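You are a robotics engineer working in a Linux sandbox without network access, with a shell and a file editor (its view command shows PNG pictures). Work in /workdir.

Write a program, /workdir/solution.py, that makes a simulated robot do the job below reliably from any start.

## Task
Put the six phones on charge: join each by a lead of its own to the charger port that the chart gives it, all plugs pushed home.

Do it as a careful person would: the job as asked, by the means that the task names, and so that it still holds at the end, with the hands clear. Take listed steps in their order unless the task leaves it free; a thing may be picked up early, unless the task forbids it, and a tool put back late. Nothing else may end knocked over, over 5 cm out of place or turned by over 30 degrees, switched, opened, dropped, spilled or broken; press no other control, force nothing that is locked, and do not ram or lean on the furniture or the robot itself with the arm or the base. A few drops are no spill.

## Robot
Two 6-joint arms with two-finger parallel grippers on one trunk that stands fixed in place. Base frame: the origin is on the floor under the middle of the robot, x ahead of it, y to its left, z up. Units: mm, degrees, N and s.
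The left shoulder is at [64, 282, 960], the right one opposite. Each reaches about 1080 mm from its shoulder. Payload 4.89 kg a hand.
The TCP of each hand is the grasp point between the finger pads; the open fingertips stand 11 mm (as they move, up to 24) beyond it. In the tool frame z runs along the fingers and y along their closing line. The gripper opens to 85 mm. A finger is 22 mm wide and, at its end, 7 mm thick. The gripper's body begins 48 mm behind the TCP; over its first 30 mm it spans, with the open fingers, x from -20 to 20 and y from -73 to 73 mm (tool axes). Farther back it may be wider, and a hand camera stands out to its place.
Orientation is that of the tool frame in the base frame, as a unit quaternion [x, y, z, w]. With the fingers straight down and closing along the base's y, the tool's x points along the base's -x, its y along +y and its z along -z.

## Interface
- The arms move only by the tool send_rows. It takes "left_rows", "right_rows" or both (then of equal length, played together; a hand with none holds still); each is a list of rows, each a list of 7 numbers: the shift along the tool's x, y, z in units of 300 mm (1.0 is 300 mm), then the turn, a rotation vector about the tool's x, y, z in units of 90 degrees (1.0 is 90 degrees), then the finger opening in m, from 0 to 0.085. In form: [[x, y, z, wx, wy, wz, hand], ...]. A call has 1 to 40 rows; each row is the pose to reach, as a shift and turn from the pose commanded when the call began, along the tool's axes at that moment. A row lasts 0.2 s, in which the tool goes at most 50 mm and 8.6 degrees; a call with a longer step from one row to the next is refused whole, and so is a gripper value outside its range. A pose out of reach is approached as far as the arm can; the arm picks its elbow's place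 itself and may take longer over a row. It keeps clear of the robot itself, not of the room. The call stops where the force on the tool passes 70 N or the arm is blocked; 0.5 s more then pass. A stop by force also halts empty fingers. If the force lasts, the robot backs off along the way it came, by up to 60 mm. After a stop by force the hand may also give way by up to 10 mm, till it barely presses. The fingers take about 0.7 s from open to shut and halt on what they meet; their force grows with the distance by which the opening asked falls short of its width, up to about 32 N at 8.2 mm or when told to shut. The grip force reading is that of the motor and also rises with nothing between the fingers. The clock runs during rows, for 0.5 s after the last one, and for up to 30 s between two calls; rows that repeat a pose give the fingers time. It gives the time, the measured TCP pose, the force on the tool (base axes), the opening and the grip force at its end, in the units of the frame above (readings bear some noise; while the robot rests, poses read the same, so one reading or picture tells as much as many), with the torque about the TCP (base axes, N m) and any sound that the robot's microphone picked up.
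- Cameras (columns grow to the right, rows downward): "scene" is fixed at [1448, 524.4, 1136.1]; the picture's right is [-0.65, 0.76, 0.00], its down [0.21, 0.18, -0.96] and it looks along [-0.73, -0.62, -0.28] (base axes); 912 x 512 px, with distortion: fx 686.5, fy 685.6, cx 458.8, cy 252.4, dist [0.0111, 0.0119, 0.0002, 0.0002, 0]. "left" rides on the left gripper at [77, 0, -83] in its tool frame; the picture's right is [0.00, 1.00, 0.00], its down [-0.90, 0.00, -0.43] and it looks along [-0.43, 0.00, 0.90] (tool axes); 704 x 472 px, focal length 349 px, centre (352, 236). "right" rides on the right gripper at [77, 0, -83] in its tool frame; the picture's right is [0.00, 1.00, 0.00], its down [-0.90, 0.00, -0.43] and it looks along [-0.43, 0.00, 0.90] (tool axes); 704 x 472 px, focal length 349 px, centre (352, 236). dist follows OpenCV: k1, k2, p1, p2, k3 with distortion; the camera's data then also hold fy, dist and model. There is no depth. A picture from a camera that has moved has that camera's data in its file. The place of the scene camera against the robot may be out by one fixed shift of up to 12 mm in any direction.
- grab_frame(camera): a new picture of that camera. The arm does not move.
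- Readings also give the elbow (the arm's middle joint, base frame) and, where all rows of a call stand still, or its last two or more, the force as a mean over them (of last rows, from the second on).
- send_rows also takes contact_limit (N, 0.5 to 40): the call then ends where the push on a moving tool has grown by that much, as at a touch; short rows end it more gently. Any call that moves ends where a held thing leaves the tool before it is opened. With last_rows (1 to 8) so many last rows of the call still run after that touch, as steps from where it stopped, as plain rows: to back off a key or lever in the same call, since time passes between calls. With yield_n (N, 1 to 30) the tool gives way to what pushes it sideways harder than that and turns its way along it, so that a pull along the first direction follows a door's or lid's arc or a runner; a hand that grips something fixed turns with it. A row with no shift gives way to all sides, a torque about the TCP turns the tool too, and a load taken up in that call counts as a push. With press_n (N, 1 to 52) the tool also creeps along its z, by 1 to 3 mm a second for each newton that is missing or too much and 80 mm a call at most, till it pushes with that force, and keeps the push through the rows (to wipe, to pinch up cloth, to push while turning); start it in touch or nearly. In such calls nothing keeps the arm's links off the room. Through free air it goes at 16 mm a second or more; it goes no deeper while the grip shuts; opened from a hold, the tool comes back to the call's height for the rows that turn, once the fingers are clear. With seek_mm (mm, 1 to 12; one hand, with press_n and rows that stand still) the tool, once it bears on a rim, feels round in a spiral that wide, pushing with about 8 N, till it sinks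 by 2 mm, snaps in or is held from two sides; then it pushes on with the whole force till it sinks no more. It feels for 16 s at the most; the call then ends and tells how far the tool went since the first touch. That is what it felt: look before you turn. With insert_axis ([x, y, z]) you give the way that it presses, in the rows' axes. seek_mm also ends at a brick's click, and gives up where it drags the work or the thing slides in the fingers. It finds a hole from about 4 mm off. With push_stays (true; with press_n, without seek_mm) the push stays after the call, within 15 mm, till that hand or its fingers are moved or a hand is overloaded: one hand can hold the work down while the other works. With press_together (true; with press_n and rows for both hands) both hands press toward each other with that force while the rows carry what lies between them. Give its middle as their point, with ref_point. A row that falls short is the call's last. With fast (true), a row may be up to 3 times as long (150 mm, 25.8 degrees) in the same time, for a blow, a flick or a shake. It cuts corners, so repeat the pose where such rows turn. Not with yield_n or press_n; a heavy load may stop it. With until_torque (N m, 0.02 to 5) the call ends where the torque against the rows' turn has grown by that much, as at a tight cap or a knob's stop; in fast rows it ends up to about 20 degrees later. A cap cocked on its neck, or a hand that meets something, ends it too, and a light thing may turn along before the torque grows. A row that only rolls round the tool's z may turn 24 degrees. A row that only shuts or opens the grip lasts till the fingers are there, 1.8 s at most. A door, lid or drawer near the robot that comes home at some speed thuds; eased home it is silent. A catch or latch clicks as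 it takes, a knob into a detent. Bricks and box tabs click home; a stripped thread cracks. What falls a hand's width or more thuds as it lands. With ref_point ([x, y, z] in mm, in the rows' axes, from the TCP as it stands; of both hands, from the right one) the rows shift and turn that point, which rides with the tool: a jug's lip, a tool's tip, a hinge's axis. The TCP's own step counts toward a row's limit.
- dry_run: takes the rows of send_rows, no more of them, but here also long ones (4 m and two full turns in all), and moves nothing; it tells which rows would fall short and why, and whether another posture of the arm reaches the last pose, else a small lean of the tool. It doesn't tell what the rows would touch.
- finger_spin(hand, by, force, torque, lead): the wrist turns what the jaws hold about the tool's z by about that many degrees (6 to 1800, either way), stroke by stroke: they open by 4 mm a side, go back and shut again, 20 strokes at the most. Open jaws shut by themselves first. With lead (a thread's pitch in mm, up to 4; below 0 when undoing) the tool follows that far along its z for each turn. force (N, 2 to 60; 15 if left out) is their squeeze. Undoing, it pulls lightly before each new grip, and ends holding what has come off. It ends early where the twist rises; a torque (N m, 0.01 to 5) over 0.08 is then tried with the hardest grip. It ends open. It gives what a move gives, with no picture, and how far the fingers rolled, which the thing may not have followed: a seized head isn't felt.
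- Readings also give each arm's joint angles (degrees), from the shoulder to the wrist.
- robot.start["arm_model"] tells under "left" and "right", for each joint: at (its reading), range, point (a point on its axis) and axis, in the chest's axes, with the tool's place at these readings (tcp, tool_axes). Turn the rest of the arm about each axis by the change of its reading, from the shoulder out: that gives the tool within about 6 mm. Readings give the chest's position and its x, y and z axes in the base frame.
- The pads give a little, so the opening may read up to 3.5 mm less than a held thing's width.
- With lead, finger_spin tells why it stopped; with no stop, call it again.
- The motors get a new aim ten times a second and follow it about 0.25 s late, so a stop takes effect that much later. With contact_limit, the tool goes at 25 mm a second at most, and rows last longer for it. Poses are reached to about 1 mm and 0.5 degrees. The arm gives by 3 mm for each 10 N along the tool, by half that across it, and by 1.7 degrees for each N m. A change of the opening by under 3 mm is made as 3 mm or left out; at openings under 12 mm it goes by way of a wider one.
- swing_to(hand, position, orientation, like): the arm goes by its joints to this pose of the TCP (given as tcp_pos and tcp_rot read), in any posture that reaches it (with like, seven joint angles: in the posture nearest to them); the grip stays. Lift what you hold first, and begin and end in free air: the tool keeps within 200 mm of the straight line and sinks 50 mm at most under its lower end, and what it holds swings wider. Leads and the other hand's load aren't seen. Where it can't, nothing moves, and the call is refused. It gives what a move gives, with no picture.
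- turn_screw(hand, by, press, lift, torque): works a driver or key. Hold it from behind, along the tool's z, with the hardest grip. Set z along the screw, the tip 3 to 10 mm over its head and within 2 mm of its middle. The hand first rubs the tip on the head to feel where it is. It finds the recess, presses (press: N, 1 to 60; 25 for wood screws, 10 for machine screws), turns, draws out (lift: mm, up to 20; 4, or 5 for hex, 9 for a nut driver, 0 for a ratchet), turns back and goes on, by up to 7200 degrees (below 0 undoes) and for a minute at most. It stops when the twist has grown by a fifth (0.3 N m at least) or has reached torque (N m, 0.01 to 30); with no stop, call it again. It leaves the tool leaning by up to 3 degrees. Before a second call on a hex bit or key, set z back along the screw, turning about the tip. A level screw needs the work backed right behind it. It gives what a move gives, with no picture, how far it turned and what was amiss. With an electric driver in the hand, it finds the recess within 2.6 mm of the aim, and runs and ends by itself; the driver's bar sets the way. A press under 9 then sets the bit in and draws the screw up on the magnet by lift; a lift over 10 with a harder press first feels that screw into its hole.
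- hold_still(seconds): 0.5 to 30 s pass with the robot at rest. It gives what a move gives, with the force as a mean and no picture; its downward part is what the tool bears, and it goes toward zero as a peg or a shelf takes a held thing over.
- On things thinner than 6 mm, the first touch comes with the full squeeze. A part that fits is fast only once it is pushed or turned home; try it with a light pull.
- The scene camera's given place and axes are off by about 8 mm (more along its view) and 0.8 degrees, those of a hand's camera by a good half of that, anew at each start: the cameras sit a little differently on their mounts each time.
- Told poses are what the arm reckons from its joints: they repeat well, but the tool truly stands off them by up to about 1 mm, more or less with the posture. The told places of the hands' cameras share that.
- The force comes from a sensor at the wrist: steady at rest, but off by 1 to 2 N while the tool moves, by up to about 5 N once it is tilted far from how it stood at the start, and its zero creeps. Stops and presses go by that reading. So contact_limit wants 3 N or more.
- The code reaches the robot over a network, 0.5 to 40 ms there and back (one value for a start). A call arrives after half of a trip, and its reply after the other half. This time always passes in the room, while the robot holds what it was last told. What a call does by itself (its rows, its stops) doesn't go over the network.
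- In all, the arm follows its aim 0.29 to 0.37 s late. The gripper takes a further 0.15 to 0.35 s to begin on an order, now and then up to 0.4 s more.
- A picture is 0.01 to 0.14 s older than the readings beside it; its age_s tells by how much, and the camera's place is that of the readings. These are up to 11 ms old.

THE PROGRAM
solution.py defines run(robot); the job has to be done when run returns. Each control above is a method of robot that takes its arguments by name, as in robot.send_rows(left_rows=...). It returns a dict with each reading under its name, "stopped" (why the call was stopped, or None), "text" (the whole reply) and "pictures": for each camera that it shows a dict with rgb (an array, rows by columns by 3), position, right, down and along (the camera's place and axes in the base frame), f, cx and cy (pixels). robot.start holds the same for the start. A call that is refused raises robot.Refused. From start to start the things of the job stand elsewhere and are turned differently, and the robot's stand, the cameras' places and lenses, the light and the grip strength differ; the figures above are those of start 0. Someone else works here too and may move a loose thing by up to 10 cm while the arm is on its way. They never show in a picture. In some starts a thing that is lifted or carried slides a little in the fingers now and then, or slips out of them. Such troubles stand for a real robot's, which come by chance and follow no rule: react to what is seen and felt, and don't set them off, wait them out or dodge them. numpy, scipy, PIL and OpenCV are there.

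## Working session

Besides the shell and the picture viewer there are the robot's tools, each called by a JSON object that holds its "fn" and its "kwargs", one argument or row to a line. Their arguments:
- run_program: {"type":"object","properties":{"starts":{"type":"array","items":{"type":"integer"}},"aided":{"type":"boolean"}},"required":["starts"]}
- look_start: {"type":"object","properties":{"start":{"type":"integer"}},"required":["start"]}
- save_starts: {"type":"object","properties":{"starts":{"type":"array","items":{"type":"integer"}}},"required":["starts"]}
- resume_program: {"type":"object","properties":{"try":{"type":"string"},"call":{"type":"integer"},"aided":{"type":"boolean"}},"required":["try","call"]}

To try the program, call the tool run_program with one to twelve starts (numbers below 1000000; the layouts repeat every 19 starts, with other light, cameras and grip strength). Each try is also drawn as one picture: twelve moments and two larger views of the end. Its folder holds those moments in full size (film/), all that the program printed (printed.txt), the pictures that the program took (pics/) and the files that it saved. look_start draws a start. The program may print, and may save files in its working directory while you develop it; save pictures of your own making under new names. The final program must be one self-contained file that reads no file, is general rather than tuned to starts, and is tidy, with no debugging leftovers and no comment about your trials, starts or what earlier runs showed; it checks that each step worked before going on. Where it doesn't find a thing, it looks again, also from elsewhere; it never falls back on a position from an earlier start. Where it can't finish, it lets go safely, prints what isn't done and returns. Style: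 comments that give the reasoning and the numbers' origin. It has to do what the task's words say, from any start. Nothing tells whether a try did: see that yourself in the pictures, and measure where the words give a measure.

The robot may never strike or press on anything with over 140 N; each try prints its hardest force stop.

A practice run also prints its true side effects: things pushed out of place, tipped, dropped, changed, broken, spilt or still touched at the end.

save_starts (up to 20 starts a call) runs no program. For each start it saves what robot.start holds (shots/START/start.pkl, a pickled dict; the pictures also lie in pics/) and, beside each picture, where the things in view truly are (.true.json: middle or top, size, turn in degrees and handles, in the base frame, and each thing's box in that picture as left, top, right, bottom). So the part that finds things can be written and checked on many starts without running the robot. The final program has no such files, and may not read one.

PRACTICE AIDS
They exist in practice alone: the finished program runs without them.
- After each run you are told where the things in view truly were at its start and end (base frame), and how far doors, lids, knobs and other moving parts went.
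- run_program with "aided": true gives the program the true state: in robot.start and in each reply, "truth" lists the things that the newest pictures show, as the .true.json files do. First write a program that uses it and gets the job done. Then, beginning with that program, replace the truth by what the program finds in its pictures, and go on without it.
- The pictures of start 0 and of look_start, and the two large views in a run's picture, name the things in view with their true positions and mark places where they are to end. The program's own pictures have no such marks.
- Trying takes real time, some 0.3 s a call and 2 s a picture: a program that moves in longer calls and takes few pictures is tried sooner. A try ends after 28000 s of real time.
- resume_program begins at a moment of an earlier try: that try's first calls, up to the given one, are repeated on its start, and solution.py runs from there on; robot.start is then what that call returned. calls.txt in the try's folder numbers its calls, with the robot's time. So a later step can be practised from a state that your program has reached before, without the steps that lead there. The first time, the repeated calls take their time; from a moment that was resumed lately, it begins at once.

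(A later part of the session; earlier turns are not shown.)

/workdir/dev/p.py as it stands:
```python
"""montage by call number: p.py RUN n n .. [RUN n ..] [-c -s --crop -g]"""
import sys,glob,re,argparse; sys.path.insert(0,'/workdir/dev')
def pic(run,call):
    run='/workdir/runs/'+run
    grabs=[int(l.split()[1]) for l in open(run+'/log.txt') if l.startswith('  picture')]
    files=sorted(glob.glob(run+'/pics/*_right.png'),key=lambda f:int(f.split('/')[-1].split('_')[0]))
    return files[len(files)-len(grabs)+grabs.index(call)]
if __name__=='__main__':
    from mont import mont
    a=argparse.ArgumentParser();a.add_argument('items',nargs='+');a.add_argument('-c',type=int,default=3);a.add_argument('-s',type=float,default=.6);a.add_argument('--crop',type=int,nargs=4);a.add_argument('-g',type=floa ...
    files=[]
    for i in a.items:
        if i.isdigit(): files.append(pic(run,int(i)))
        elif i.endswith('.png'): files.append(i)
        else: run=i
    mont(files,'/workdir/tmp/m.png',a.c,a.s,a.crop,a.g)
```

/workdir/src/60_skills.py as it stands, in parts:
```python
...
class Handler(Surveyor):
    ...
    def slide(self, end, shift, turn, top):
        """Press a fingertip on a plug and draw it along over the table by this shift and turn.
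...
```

View /workdir/tmp/m.png

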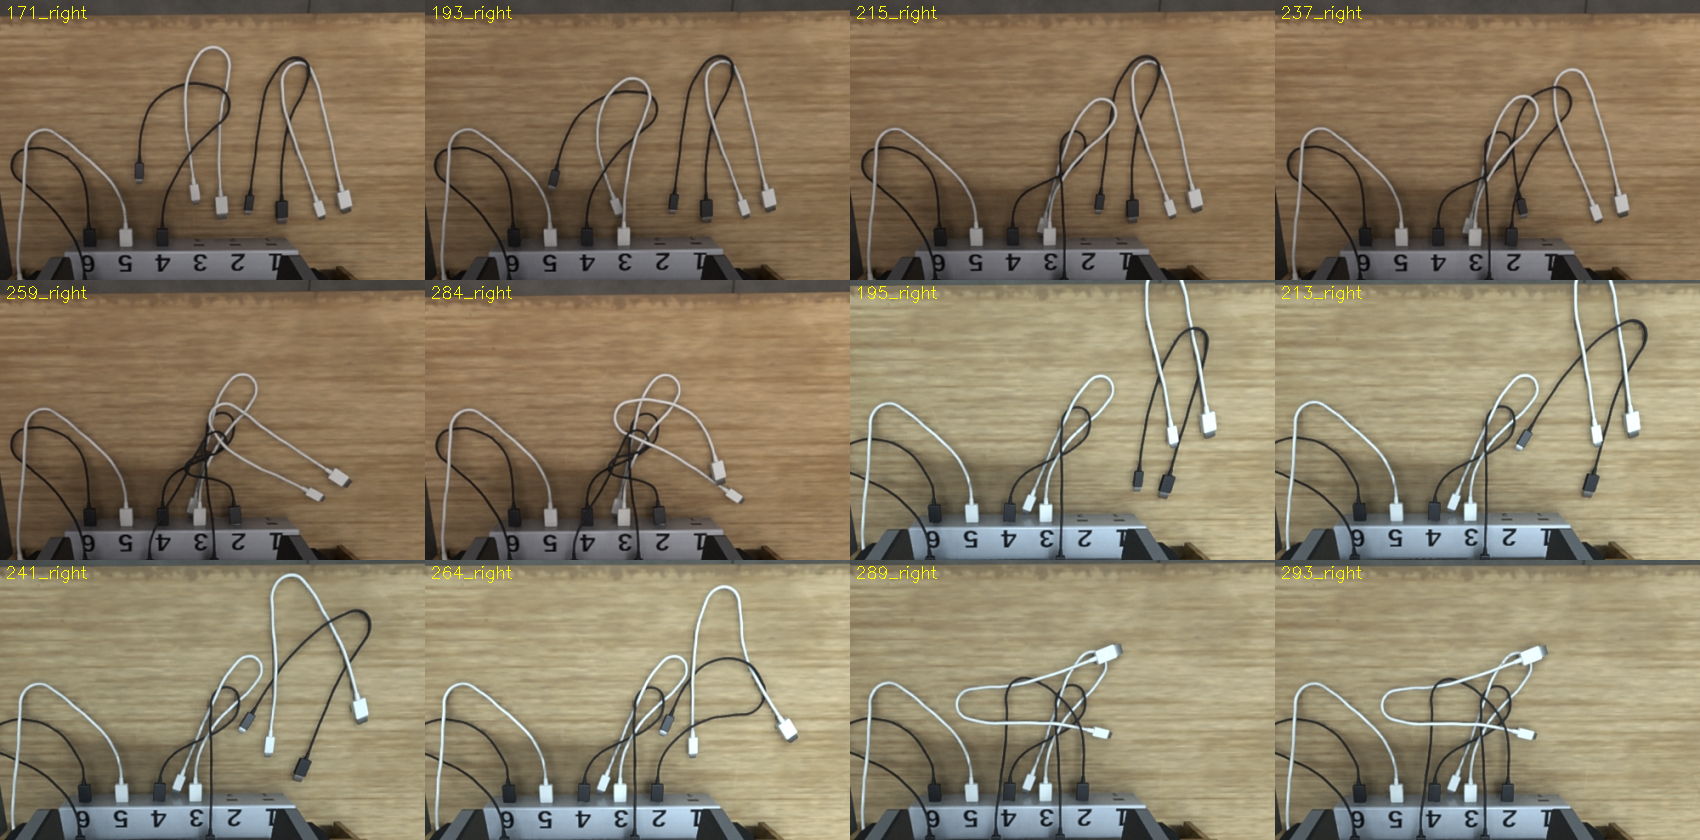

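```bash
cd /workdir
grep -A14 'insert phone 4' runs/022_start4/log.txt | head -24 | cut -c1-110; grep -B3 'SEATED phone' runs/022_start4/log.txt | cut -c1-130; python dev/p.py 022_start4 189 215 517 120 022_start3 244 117 -c 3 -s 2 --crop 232 220 472 420 -g 0.7
```

```text
insert phone 4 in the rack [ 833.4 -212.   829.6] -0.18815065915823964
    r 7 aim [ 833.2 -198.5  849.6] at [ 832.7 -198.5  849.3] F [ 0.   1.4 -0.2] gap 12.0 t 346.3  
    r 7 aim [ 833.2 -201.5  829.6] at [ 833.2 -201.8  829.4] F [-0.2  0.8 -0.2] gap 12.0 t 348.4  
  picture 189
    r 7 aim [ 833.2 -201.6  829.5] at [ 832.8 -206.6  829.5] F [1.  9.9 0.1] gap 12.0 t 350.5  
  try 0 0 depth 0.9 False
    r 3 aim [ 832.8 -201.5  829.5] at [ 833.2 -200.9  829.2] F [-0.2  0.   0. ] gap 12.0 t 351.8  
    r 2 aim [ 834.8 -201.5  829.6] at [ 834.5 -201.   829. ] F [-0.2  0.6 -0.4] gap 12.0 t 353.0  
    r 7 aim [ 834.7 -201.3  829.4] at [ 834.1 -206.6  829.1] F [-0.9 10.3  0.2] gap 12.0 t 355.1  
  try 1 0 depth 1.1 False
    r 3 aim [ 834.1 -201.5  829.1] at [ 834.7 -200.9  829.9] F [-0.8  0.1 -0.5] gap 12.0 t 356.4  
    r 2 aim [ 831.6 -201.5  829.6] at [ 831.5 -201.2  829.3] F [ 1.1  0.4 -0.3] gap 12.0 t 357.5  
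    r 7 aim [ 831.6 -201.4  829.5] at [ 831.1 -205.5  829.3] F [ 1.5  9.1 -1.1] gap 12.0 t 359.6  
  try -1 0 depth -0.1 False
    r 3 aim [ 831.1 -201.5  829.3] at [ 831.6 -201.7  829.1] F [ 0.5  0.7 -0.2] gap 12.0 t 360.9  
--
insert phone 4 in the rack [ 833.2 -213.1  829.7] -0.18815065915823964
    r 7 aim [ 833.  -199.6  849.7] at [ 833.6 -199.9  849.2] F [-0.2  0.3  0.1] gap 12.0 t 427.0  
    r 7 aim [ 833.  -202.6  829.7] at [ 832.9 -202.6  829.7] F [0.4 0.2 0.9] gap 12.0 t 429.1  
  picture 241
    r 7 aim [ 833.  -202.6  829.7] at [ 832.5 -207.   829.1] F [1.8 9.6 0. ] gap 12.0 t 431.3  
  try 0 0 depth 0.2 False
    r 3 aim [ 832.5 -202.6  829.1] at [ 833.  -202.4  829.4] F [ 0.3  1.2 -0.1] gap 12.0 t 432.6  
    r 2 aim [ 834.6 -202.6  829.7] at [ 834.9 -202.2  829.6] F [-0.7  0.1 -0.3] gap 12.0 t 433.7  
  try 0 0 depth 2.6 False
    r 7 aim [ 676.8 -210.9  829.6] at [ 677.  -213.5  829.6] F [ 2.8 20.  -0.9] gap 12.0 t 121.4  ['heard: snap']
    r 4 aim [ 677.  -213.5  829.6] at [ 677.5 -212.4  829.4] F [-1.4 -1.  -0.7] gap 12.0 t 122.9  
SEATED phone 2 in the rack (0, 0) off [ 0.3 -1.1 -0.1] F [-1.4 -1.  -0.7]
--
  try 0 0 depth 2.4 False
    r 7 aim [ 598.9 -210.9  829.5] at [ 599.  -212.8  829.5] F [ 0.9 21.5 -0.7] gap 12.0 t 224.1  ['heard: snap']
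    r 4 aim [ 599.  -212.8  829.5] at [ 599.1 -211.7  829.2] F [-1.3 -3.9  0. ] gap 12.0 t 225.6  
SEATED phone 1 in the rack (0, 0) off [-0.1 -0.6 -0.1] F [-1.3 -3.9  0. ]
```

View /workdir/tmp/m.png

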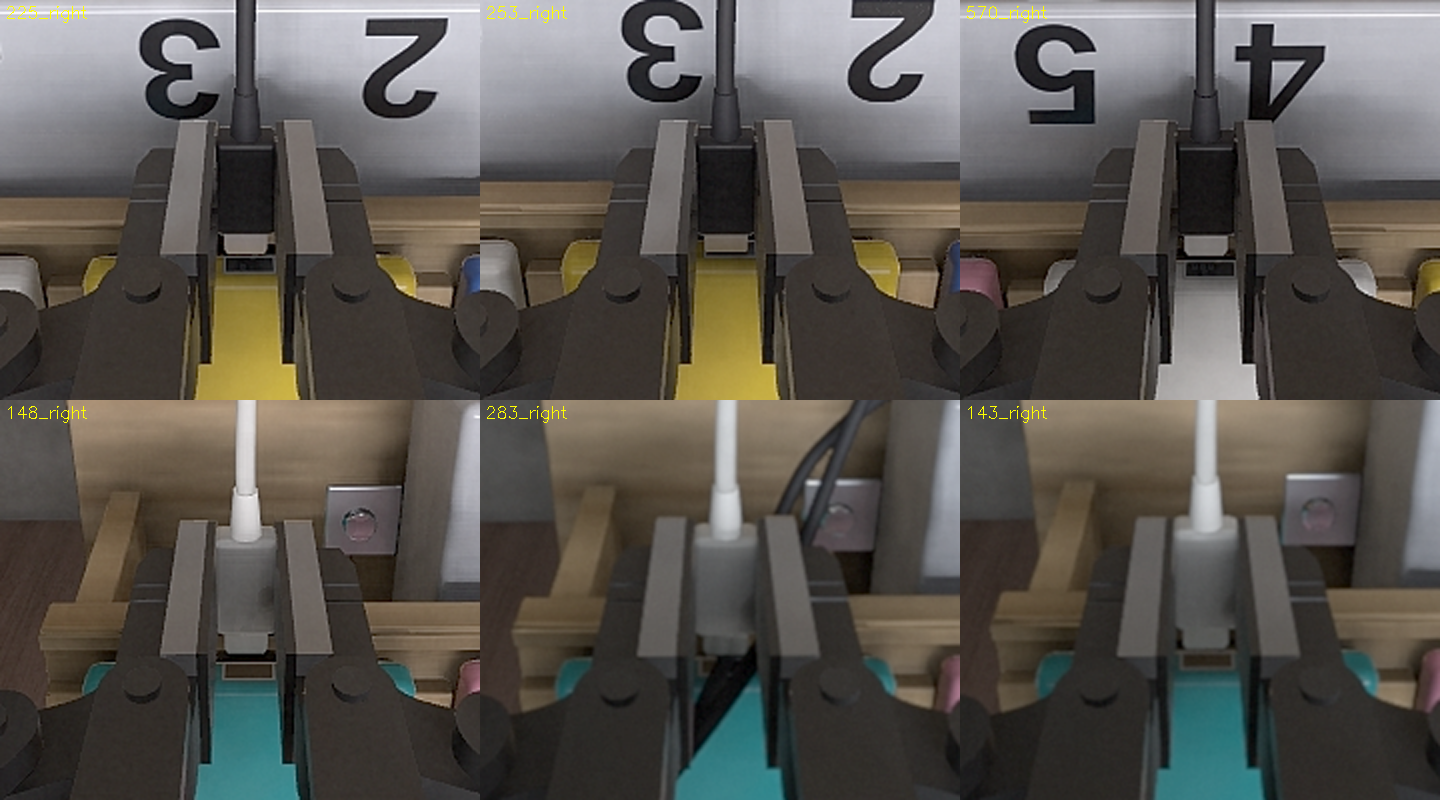

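```bash
cd /workdir && wc -l src/*.py dev/*.py | tail -60
```

```text
   147 src/10_base.py
   112 src/20_camera.py
   132 src/30_station.py
    96 src/35_chart.py
   235 src/40_plugs.py
   146 src/50_survey.py
   349 src/60_skills.py
   277 src/70_job.py
    39 dev/ba.py
    66 dev/base.py
    21 dev/collect.py
    59 dev/debug.py
    23 dev/e1.py
     6 dev/e2.py
    17 dev/e3.py
    23 dev/e4.py
    40 dev/e5.py
    35 dev/e6.py
    34 dev/e7.py
    34 dev/e8.py
    26 dev/e9.py
    32 dev/fetch.py
     6 dev/lib.py
    18 dev/mont.py
    16 dev/p.py
    26 dev/reach.py
    30 dev/s.py
    26 dev/stations.py
    21 dev/t_arm.py
    17 dev/t_cal.py
    11 dev/t_chart.py
    13 dev/t_feat.py
    12 dev/t_hole.py
     9 dev/t_link.py
    17 dev/t_plug.py
     7 dev/t_x.py
    14 dev/tri.py
    14 dev/tri2.py
    34 dev/x1.py
    25 dev/x2.py
  2265 total
```

```bash
cd /workdir && cat src/10_base.py src/20_camera.py src/30_station.py
```

```text
"""Put six phones on charge: each by a lead of its own, to the port that the chart names.

The right hand does the work.  It first looks at the station from several sides, works out from
those pictures how its camera really sits on its mount, and measures the table, the ports and the
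phones' sockets.  Then it takes the leads one by one, wide plug first, and looks afresh before
every grasp and every insertion.  Units are mm, degrees and N; places are in the base frame.
"""
import itertools

import cv2
import numpy as np
from scipy.optimize import least_squares, linear_sum_assignment
from scipy.spatial.transform import Rotation
import sys, time, pickle  #D
np.set_printoptions(suppress=True, precision=1, linewidth=200)  #D
LOG = [None]  #D
def log(*a): print(*a, file=LOG[0])  #D

UP = np.array([0.0, 0.0, 1.0])

# The fingers, felt against the table: with a nearly shut grip their tips stand 24.8 mm beyond the
# TCP and are 22 mm wide and 5.8 mm thick.
FINGER_LENGTH, FINGER_WIDTH, FINGER_THICK = 24.8, 22.0, 5.8


class Trouble(Exception):
    """A step did not work; the message says what was seen or felt."""


def direction(heading):
    """The level unit vector at this angle from the base's x."""
    return np.array([np.cos(np.radians(heading)), np.sin(np.radians(heading)), 0.0])


def wrapped(angle):
    return (angle + 180.0) % 360.0 - 180.0


def hand_frame(heading, pitch=0.0, roll=0.0):
    """Tool axes with the fingers down and the camera's side of the hand toward `heading`.

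    Pitch tilts the fingers toward the heading, roll tilts them to the right of it.  At the
    working heading of about 90 degrees, a positive roll thus points them away from the robot.
    """
    ahead = direction(heading)
    upright = np.column_stack([ahead, np.cross(ahead, UP), -UP])
    return upright @ Rotation.from_euler('XY', [-roll, pitch], degrees=True).as_matrix()


class Hand:
    """One arm, moved through poses given in the base frame."""

    def __init__(self, robot, side):
        self.robot, self.side = robot, side
        self.read(robot.start)
        self.aim, self.aim_axes = self.pos, self.axes
        self.opening = min(self.gap, 85.0)
        chest = np.array(robot.start['chest position'])
        self.shoulder = chest + np.array(robot.start['arm_model'][side]['point'][0])
        self.sounds = []

    def read(self, reply):
        self.pos = np.array(reply[self.side + '_tcp_pos'], float)
        self.axes = Rotation.from_quat(reply[self.side + '_tcp_rot']).as_matrix()
        self.force = np.array(reply[self.side + '_force'], float)
        self.gap = float(reply[self.side + '_finger_gap'])

    def forearm(self, pos, axes):
        """Both ends of the right forearm at this pose of the tool, or None if it is out of reach.

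        From the arm model: the wrist's last axis lies 242 mm behind the TCP, the arm's plane
        passes 133.8 mm beside it, and a 100 mm link leads on to the forearm.  Upper arm and
        forearm are 425 and 392 mm long; 7 mm are kept in hand, as a straight arm cannot push.
        The last joint ends where the hand's heading is 5 degrees left of the arm's bearing.
        """
        wrist = pos - 242.0 * axes[:, 2] - self.shoulder
        bearing = np.arctan2(wrist[1], wrist[0]) - np.arcsin(133.8 / np.hypot(*wrist[:2]))
        outward = direction(np.degrees(bearing))
        link = np.array([-axes[2, 2], axes[:, 2] @ outward])
        out, up = np.array([wrist @ outward, wrist[2]]) - 100.0 * link / np.linalg.norm(link)
        span = np.hypot(out, up)
        twist = np.degrees(np.arctan2(axes[1, 0], axes[0, 0]) - bearing) % 360
        if span > 810.0 or not 10 < twist < 220:
            return None
        rise = np.arctan2(up, out) + np.arccos((425 ** 2 + span ** 2 - 392 ** 2) / (850 * span))
        return (self.shoulder + 425 * (np.cos(rise) * outward + np.sin(rise) * UP),
                self.shoulder + out * outward + up * UP)

    def leaned(self, pos, heading, pitch=0.0, roll=0.0):
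        """The wanted axes, with as much more roll as it takes to reach `pos`."""
        choices = [hand_frame(heading, pitch, more) for more in np.arange(roll, 51, 2)]
        return next((axes for axes in choices if self.forearm(pos, axes) is not None), choices[0])

    def send(self, rows, **options):
        """Play rows of (place, axes, opening); tell whether they ran to their end."""
        table = []
        for pos, axes, opening in rows:
            shift = self.aim_axes.T @ (pos - self.aim) / 300.0
            turn = Rotation.from_matrix(self.aim_axes.T @ axes).as_rotvec(degrees=True) / 90.0
            table.append([*map(float, shift), *map(float, turn), float(opening) / 1000.0])
        reply = self.robot.send_rows(**{self.side + '_rows': table}, **options)
        self.read(reply)
        self.sounds += [line for line in reply['text'].splitlines() if line.startswith('heard')]
        self.aim, self.aim_axes, self.opening = rows[-1]
        log('   ', self.side[0], len(rows), 'aim', self.aim, 'at', self.pos, 'F', self.force, 'gap', self.gap, 't', reply['clock'], (reply['stopped'] or '')[:70], [l for l in reply['text'].splitlines() if l.startswith('heard')] or '')  #D
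        # Rows count from the commanded pose.  After a stop or a press that is only known from the
        # readings; otherwise it is nudged toward them, which evens out their 0.3 mm of scatter.
        lost = reply['stopped'] or 'press_n' in options or np.linalg.norm(self.pos - self.aim) > 1
        share = 1.0 if lost else 0.3
        error = Rotation.from_matrix(self.aim_axes.T @ self.axes).as_rotvec()
        self.aim = self.aim + share * (self.pos - self.aim)
        self.aim_axes = self.aim_axes @ Rotation.from_rotvec(share * error).as_matrix()
        return not reply['stopped']

    def travel(self, *legs, **options):
        """Go through the legs, each made by `leg`; tell whether no stop cut that short."""
        rows, pos, axes, opening = [], self.aim, self.aim_axes, self.opening
        for to, to_axes, to_opening, step, dwell in legs:
            to = pos if to is None else np.asarray(to, float)
            opening = opening if to_opening is None else to_opening
            turn = Rotation.from_matrix(axes.T @ (axes if to_axes is None else to_axes)).as_rotvec()
            count = int(max(1, np.ceil(np.linalg.norm(to - pos) / step),
                            np.ceil(np.degrees(np.linalg.norm(turn)) / min(8.0, 2 * step))))
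            for share in np.arange(1, count + 1) / count:
                rows.append((pos + share * (to - pos),
                             axes @ Rotation.from_rotvec(share * turn).as_matrix(), opening))
            rows += [rows[-1]] * dwell
            pos, axes = rows[-1][:2]
        return all(self.send(rows[first:first + 40], **options)
                   for first in range(0, len(rows), 40))

    def move(self, *legs):
        """Like travel, through free air, where the last pose must be reached."""
        goal = [leg_[0] for leg_ in legs if leg_[0] is not None]
        if not self.travel(*legs) or (goal and np.linalg.norm(self.pos - goal[-1]) > 4):
            raise Trouble('the %s hand was held up at %s' % (self.side, self.pos.round()))

    def grip(self, opening):
        self.travel(leg(opening=opening))


def leg(pos=None, axes=None, opening=None, step=45.0, dwell=0):
    """A straight stretch: `step` mm (or twice as many degrees) a row, then `dwell` rows at rest,
    since the arm lags its aim by about two rows and would cut the corner.  What is not given stays
    as it is."""
    return pos, axes, opening, step, dwell


# --------------------------------------------------------------------------------- the camera

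class View:
    """One picture of the hand camera; `mount` is the shared correction of that camera's place."""

    def __init__(self, picture, mount):
        self.rgb = np.ascontiguousarray(picture['rgb'][..., :3])
        left, _, right = np.linalg.svd(np.column_stack(
            [picture['right'], picture['down'], picture['along']]))
        self.told_axes, self.told_pos = left @ right, np.array(picture['position'], float)
        self.focal = picture['f']
        # The told centre counts from the picture's corner, OpenCV from the first pixel's middle.
        self.centre = np.array([picture['cx'], picture['cy']]) - 0.5
        self.mount = mount

    @property
    def pos(self):
        return self.told_pos + self.told_axes @ self.mount[:3]

    @property
    def axes(self):
        return self.told_axes @ Rotation.from_rotvec(self.mount[3:]).as_matrix()

    def project(self, points):
        seen = (np.asarray(points, float) - self.pos) @ self.axes
        return self.focal * seen[..., :2] / np.maximum(seen[..., 2:], 1e-3) + self.centre

    def rays(self, pixels):
        flat = (np.asarray(pixels, float) - self.centre) / self.focal
        rays = np.concatenate([flat, np.ones_like(flat[..., :1])], -1) @ self.axes.T
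        return rays / np.linalg.norm(rays, axis=-1, keepdims=True)

    def clear_of_fingers(self):
        """Mask of the pixels that the fingers cover at no opening (they begin at row 275)."""
        mask = np.full(self.rgb.shape[:2], 255, np.uint8)
        outline = [[0, 385], [120, 350], [180, 270], [524, 270], [584, 350], [704, 385],
                   [704, 472], [0, 472]]
        return cv2.fillPoly(mask, [np.array(outline)], 0)

    def clear_of_open_fingers(self):
        mask = self.clear_of_fingers()
        mask[:, 255:450] = 255
        return mask

    def sample(self, points, image=None):
        """The picture (or a map made from it) as it shows on this grid of places."""
        image = self.rgb.astype(np.float32) if image is None else image
        return cv2.remap(image, self.project(points).astype(np.float32), None, cv2.INTER_LINEAR)


def grid(origin, across, along, columns, rows):
    """Places origin + column * across + row * along, as an array of rows by columns by 3."""
    return (np.asarray(origin, float) + np.asarray(columns)[None, :, None] * across
            + np.asarray(rows)[:, None, None] * along)


def tints(rgb):
    """Log brightness, blueness and greenness.  Shade changes only the first of them."""
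    red, green, blue = np.moveaxis(np.log(np.asarray(rgb, np.float32) + 6.0), -1, 0)
    return np.stack([(red + green + blue) / 3, blue - red, green - (red + blue) / 2], -1)


def calibrate(views, mount):
    """Correct `mount` in place, and return the places of the features that it was fitted to.

    The camera sits several mm off its told place, but a plug must meet its port within 1 mm.
    Two sight lines to the same feature must cross; with the hand turned differently between the
    pictures, that is true for only one shift and turn of the camera on its mount.
    """
    sift = cv2.SIFT_create(1500, 3, 0.012, 10, 1.6, True)
    features = [sift.detectAndCompute(cv2.cvtColor(view.rgb, cv2.COLOR_RGB2GRAY),
                                      view.clear_of_open_fingers()) for view in views]
    pairs = []
    for a, b in itertools.combinations(range(len(views)), 2):
        (points_a, marks_a), (points_b, marks_b) = features[a], features[b]
        if min(len(points_a), len(points_b)) >= 2:
            pairs += [[a, *points_a[best.queryIdx].pt, b, *points_b[best.trainIdx].pt]
                      for best, second in cv2.BFMatcher().knnMatch(marks_a, marks_b, k=2)
                      if best.distance < 0.78 * second.distance]
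    pairs = np.array(pairs).reshape(-1, 6)

    def sight_lines(sightings):
        origins, rays = np.empty((len(sightings), 3)), np.empty((len(sightings), 3))
        for index, view in enumerate(views):
            own = sightings[:, 0] == index
            origins[own], rays[own] = view.pos, view.rays(sightings[own, 1:])
        return origins, rays

    def misses(trial, chosen):
        """By how many pixels each pair of sight lines fails to cross."""
        mount[:] = trial
        (from_a, ray_a), (from_b, ray_b) = sight_lines(chosen[:, :3]), sight_lines(chosen[:, 3:])
        across_a, across_b = np.cross(from_b - from_a, ray_a), np.cross(from_b - from_a, ray_b)
        spread = np.sqrt((across_a ** 2 + across_b ** 2).sum(1)) + 1e-9
        return views[0].focal * (across_a * ray_b).sum(1) / spread

    # 8 mm and 1 degree on the mount can make 20 pixels; false matches drop out as the fit closes in.
    for limit in (20.0, 6.0, 2.5, 1.2):
        kept = pairs[abs(misses(mount.copy(), pairs)) < limit]
        if len(kept) < 60:
            raise Trouble('the pictures share too few features to calibrate the camera')
        mount[:] = least_squares(misses, mount.copy(), args=(kept,), loss='cauchy',
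                                 f_scale=limit / 4, x_scale=[1, 1, 1, 0.003, 0.003, 0.003]).x
    log('calibration', len(pairs), len(kept), mount[:3], np.degrees(mount[3:]) * 10, 'median px %.2f' % np.median(abs(misses(mount.copy(), kept))))  #D
    (from_a, ray_a), (from_b, ray_b) = sight_lines(kept[:, :3]), sight_lines(kept[:, 3:])
    normal = np.cross(ray_a, ray_b)
    square = (normal ** 2).sum(1)
    depth = (np.cross(from_b - from_a, ray_b) * normal).sum(1) / (square + 1e-12)
    # Sight lines less than 15 degrees apart tell little of the depth.
    return (from_a + depth[:, None] * ray_a)[square > np.sin(np.radians(15)) ** 2]


# -------------------------------------------------------------------------------- the station

# The furniture, measured with the calibrated camera.  Heights count from the table top, and
# "ahead" from the line of the phones' front ends toward the leads.
PHONE_PITCH, PHONE_WIDTH, PHONE_LENGTH, PHONE_TOP = 78.0, 66.5, 146.0, 75.0
SOCKET_SIZE, SOCKET_HEIGHT = (9.6, 3.8), 70.0
PORT_PITCH, PORT_SIZE, PORT_HEIGHT = 48.0, (13.4, 5.6), 27.0
CHARGER_AHEAD, CHARGER_LENGTH, CHARGER_TOP = 48.0, 298.0, 44.0
AXIS_DROP = 0.9  # a seated plug bears no load this far under the middle of the dark opening
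USUAL_TABLE = 740.0  # a work table's height: for the first rough look, until it is measured


def wood_tint(tint):
    """The commonest tint among these pixels: that of the table, which fills most of them."""
    tint = tint.reshape(-1, 3)
    wood = np.median(tint, 0)
    for reach in (0.3, 0.15, 0.1):
        near = np.hypot(*(tint[:, 1:] - wood[1:]).T) < reach
        wood = np.median(tint[near], 0) if near.any() else wood
    return wood


def find_rack(view, table):
    """Middle of the phones' front line and the heading in which their sockets face, or None.

    Seen from above, the rack is a comb: six bars that are not wood, with wood between them.
    """
    step = 2.0
    below = np.append(view.pos[:2], table + PHONE_TOP)
    columns, rows = np.arange(-400, 400, step), np.arange(-400, 160, step)
    comb = np.zeros((int(PHONE_LENGTH / step) + 7, int(6 * PHONE_PITCH / step) + 1), np.float32)
    across = (np.arange(comb.shape[1]) * step) % PHONE_PITCH - PHONE_PITCH / 2
    bars = abs(across) < PHONE_WIDTH / 2
    comb[3:-4, bars] = 1
    comb = np.where(comb > 0, 1 / comb.sum(), -1 / (comb == 0).sum()).astype(np.float32)
    best = (0.25, None)  # a rack in plain view scores over 0.5
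    wood = None
    for heading in np.arange(70.0, 110.5, 1.0):
        places = grid(below, direction(heading - 90), direction(heading), columns, rows)
        seen = view.sample(places, view.clear_of_open_fingers()) > 250
        tint = tints(view.sample(places))
        wood = wood_tint(tint[seen]) if wood is None else wood
        foreign = np.clip(np.hypot(*np.moveaxis(tint[..., 1:] - wood[1:], -1, 0)) / 0.3, 0, 1)
        scores = cv2.matchTemplate(np.where(seen, foreign, 0.5).astype(np.float32), comb,
                                   cv2.TM_CCORR)
        _, score, _, (column, row) = cv2.minMaxLoc(scores)
        if score > best[0]:
            best = (score, (places[row + comb.shape[0] - 4, column + comb.shape[1] // 2], heading))
    log('rack', best)  #D
    return best[1]


def find_hole(views, guess, heading, size, reach):
    """Middle of the dark opening of this size on an upright face near `guess`, and its contrast.

    Each picture is laid onto trial faces.  Only on the true one do they all show, at the same
    place, a box that is darker than each of its four borders.  `reach` bounds the search across,
    ahead and up.
    """
    step, border = 0.25, 1.5
    across, ahead = direction(heading - 90), direction(heading)
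    width, height, rim = (int(round(length / step)) | 1 for length in (*size, border))
    aside, above = (width + rim) // 2, (height + rim) // 2
    pad_x, pad_z = aside + rim, above + rim
    columns = np.arange(-int(reach[0] / step) - pad_x, int(reach[0] / step) + pad_x + 1) * step
    rows = np.arange(-int(reach[2] / step) - pad_z, int(reach[2] / step) + pad_z + 1) * step
    maps = [np.log(view.rgb.max(2).astype(np.float32) + 4) for view in views]
    best = (guess, 0.0)
    for depth in np.arange(-reach[1], reach[1] + step, step):
        places = grid(guess + depth * ahead, across, UP, columns, rows)
        total = 0
        for view, brightness in zip(views, maps):
            face = view.sample(places, brightness)
            box, upright, level = (cv2.blur(face, shape) for shape in
                                   ((width, height), (rim, height), (width, rim)))
            borders = np.array([np.roll(upright, aside, 1), np.roll(upright, -aside, 1),
                                np.roll(level, above, 0), np.roll(level, -above, 0)])
            total = total + (borders.mean(0) + borders.min(0)) / 2 - box
        total = total[pad_z:-pad_z, pad_x:-pad_x] / len(views)
        _, contrast, _, (column, row) = cv2.minMaxLoc(total)
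        if contrast > best[1]:
            best = (places[row + pad_z, column + pad_x], contrast)
    return best


def good_views(views, point, heading):
    """Those of the views that show an opening here from near by and from its front."""
    chosen = []
    for view in views:
        sight = view.pos - point
        column, row = view.project(point).round().astype(int)
        rows, columns = view.rgb.shape[:2]
        if (np.linalg.norm(sight) < 290 and sight @ direction(heading) > 0.4 * np.linalg.norm(sight)
                and 25 < column < columns - 25 and 15 < row < rows - 15
                and view.clear_of_open_fingers()[row + 5, column]):
            chosen.append(view)
    return chosen


class Station:
    """Charger and rack.  The origin is on the table, under the middle of the charger's face."""

    def __init__(self, origin, heading):
        self.origin, self.heading = np.asarray(origin, float), heading
        self.across, self.ahead = direction(heading - 90), direction(heading)
        self.cast = 1.0  # red over blue of a white thing in this camera's pictures

    @property
    def table(self):
        return self.origin[2]

    def at(self, across, ahead, height=0.0):
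        return self.origin + across * self.across + ahead * self.ahead + height * UP

    def local(self, points):
        return (np.asarray(points) - self.origin) @ np.column_stack([self.across, self.ahead, UP])

    def holds(self, points, margin=0.0):
        """Which of the points lie within `margin` of the charger, or of the rack with its phones.
        The shelf stands out 5 mm from under the phones, and 13 mm beside them."""
        across, ahead, height = np.moveaxis(self.local(points), -1, 0)
        return (((abs(across) < CHARGER_LENGTH / 2 + margin) & (ahead < margin)
                 & (height < CHARGER_TOP + margin))
                | ((abs(across) < 3 * PHONE_PITCH + 7 + margin) & (ahead < 5 - CHARGER_AHEAD + margin)
                   & (height < PHONE_TOP + margin)))

    def hides(self, eye, places):
        """Which of these places on the table the furniture hides from that eye."""
        rise = (eye - places) / (eye[2] - places[..., 2:])
        return np.any([self.holds(places + height * rise, 2.0) for height in (0, 20, 39, 55, 71)], 0)
```

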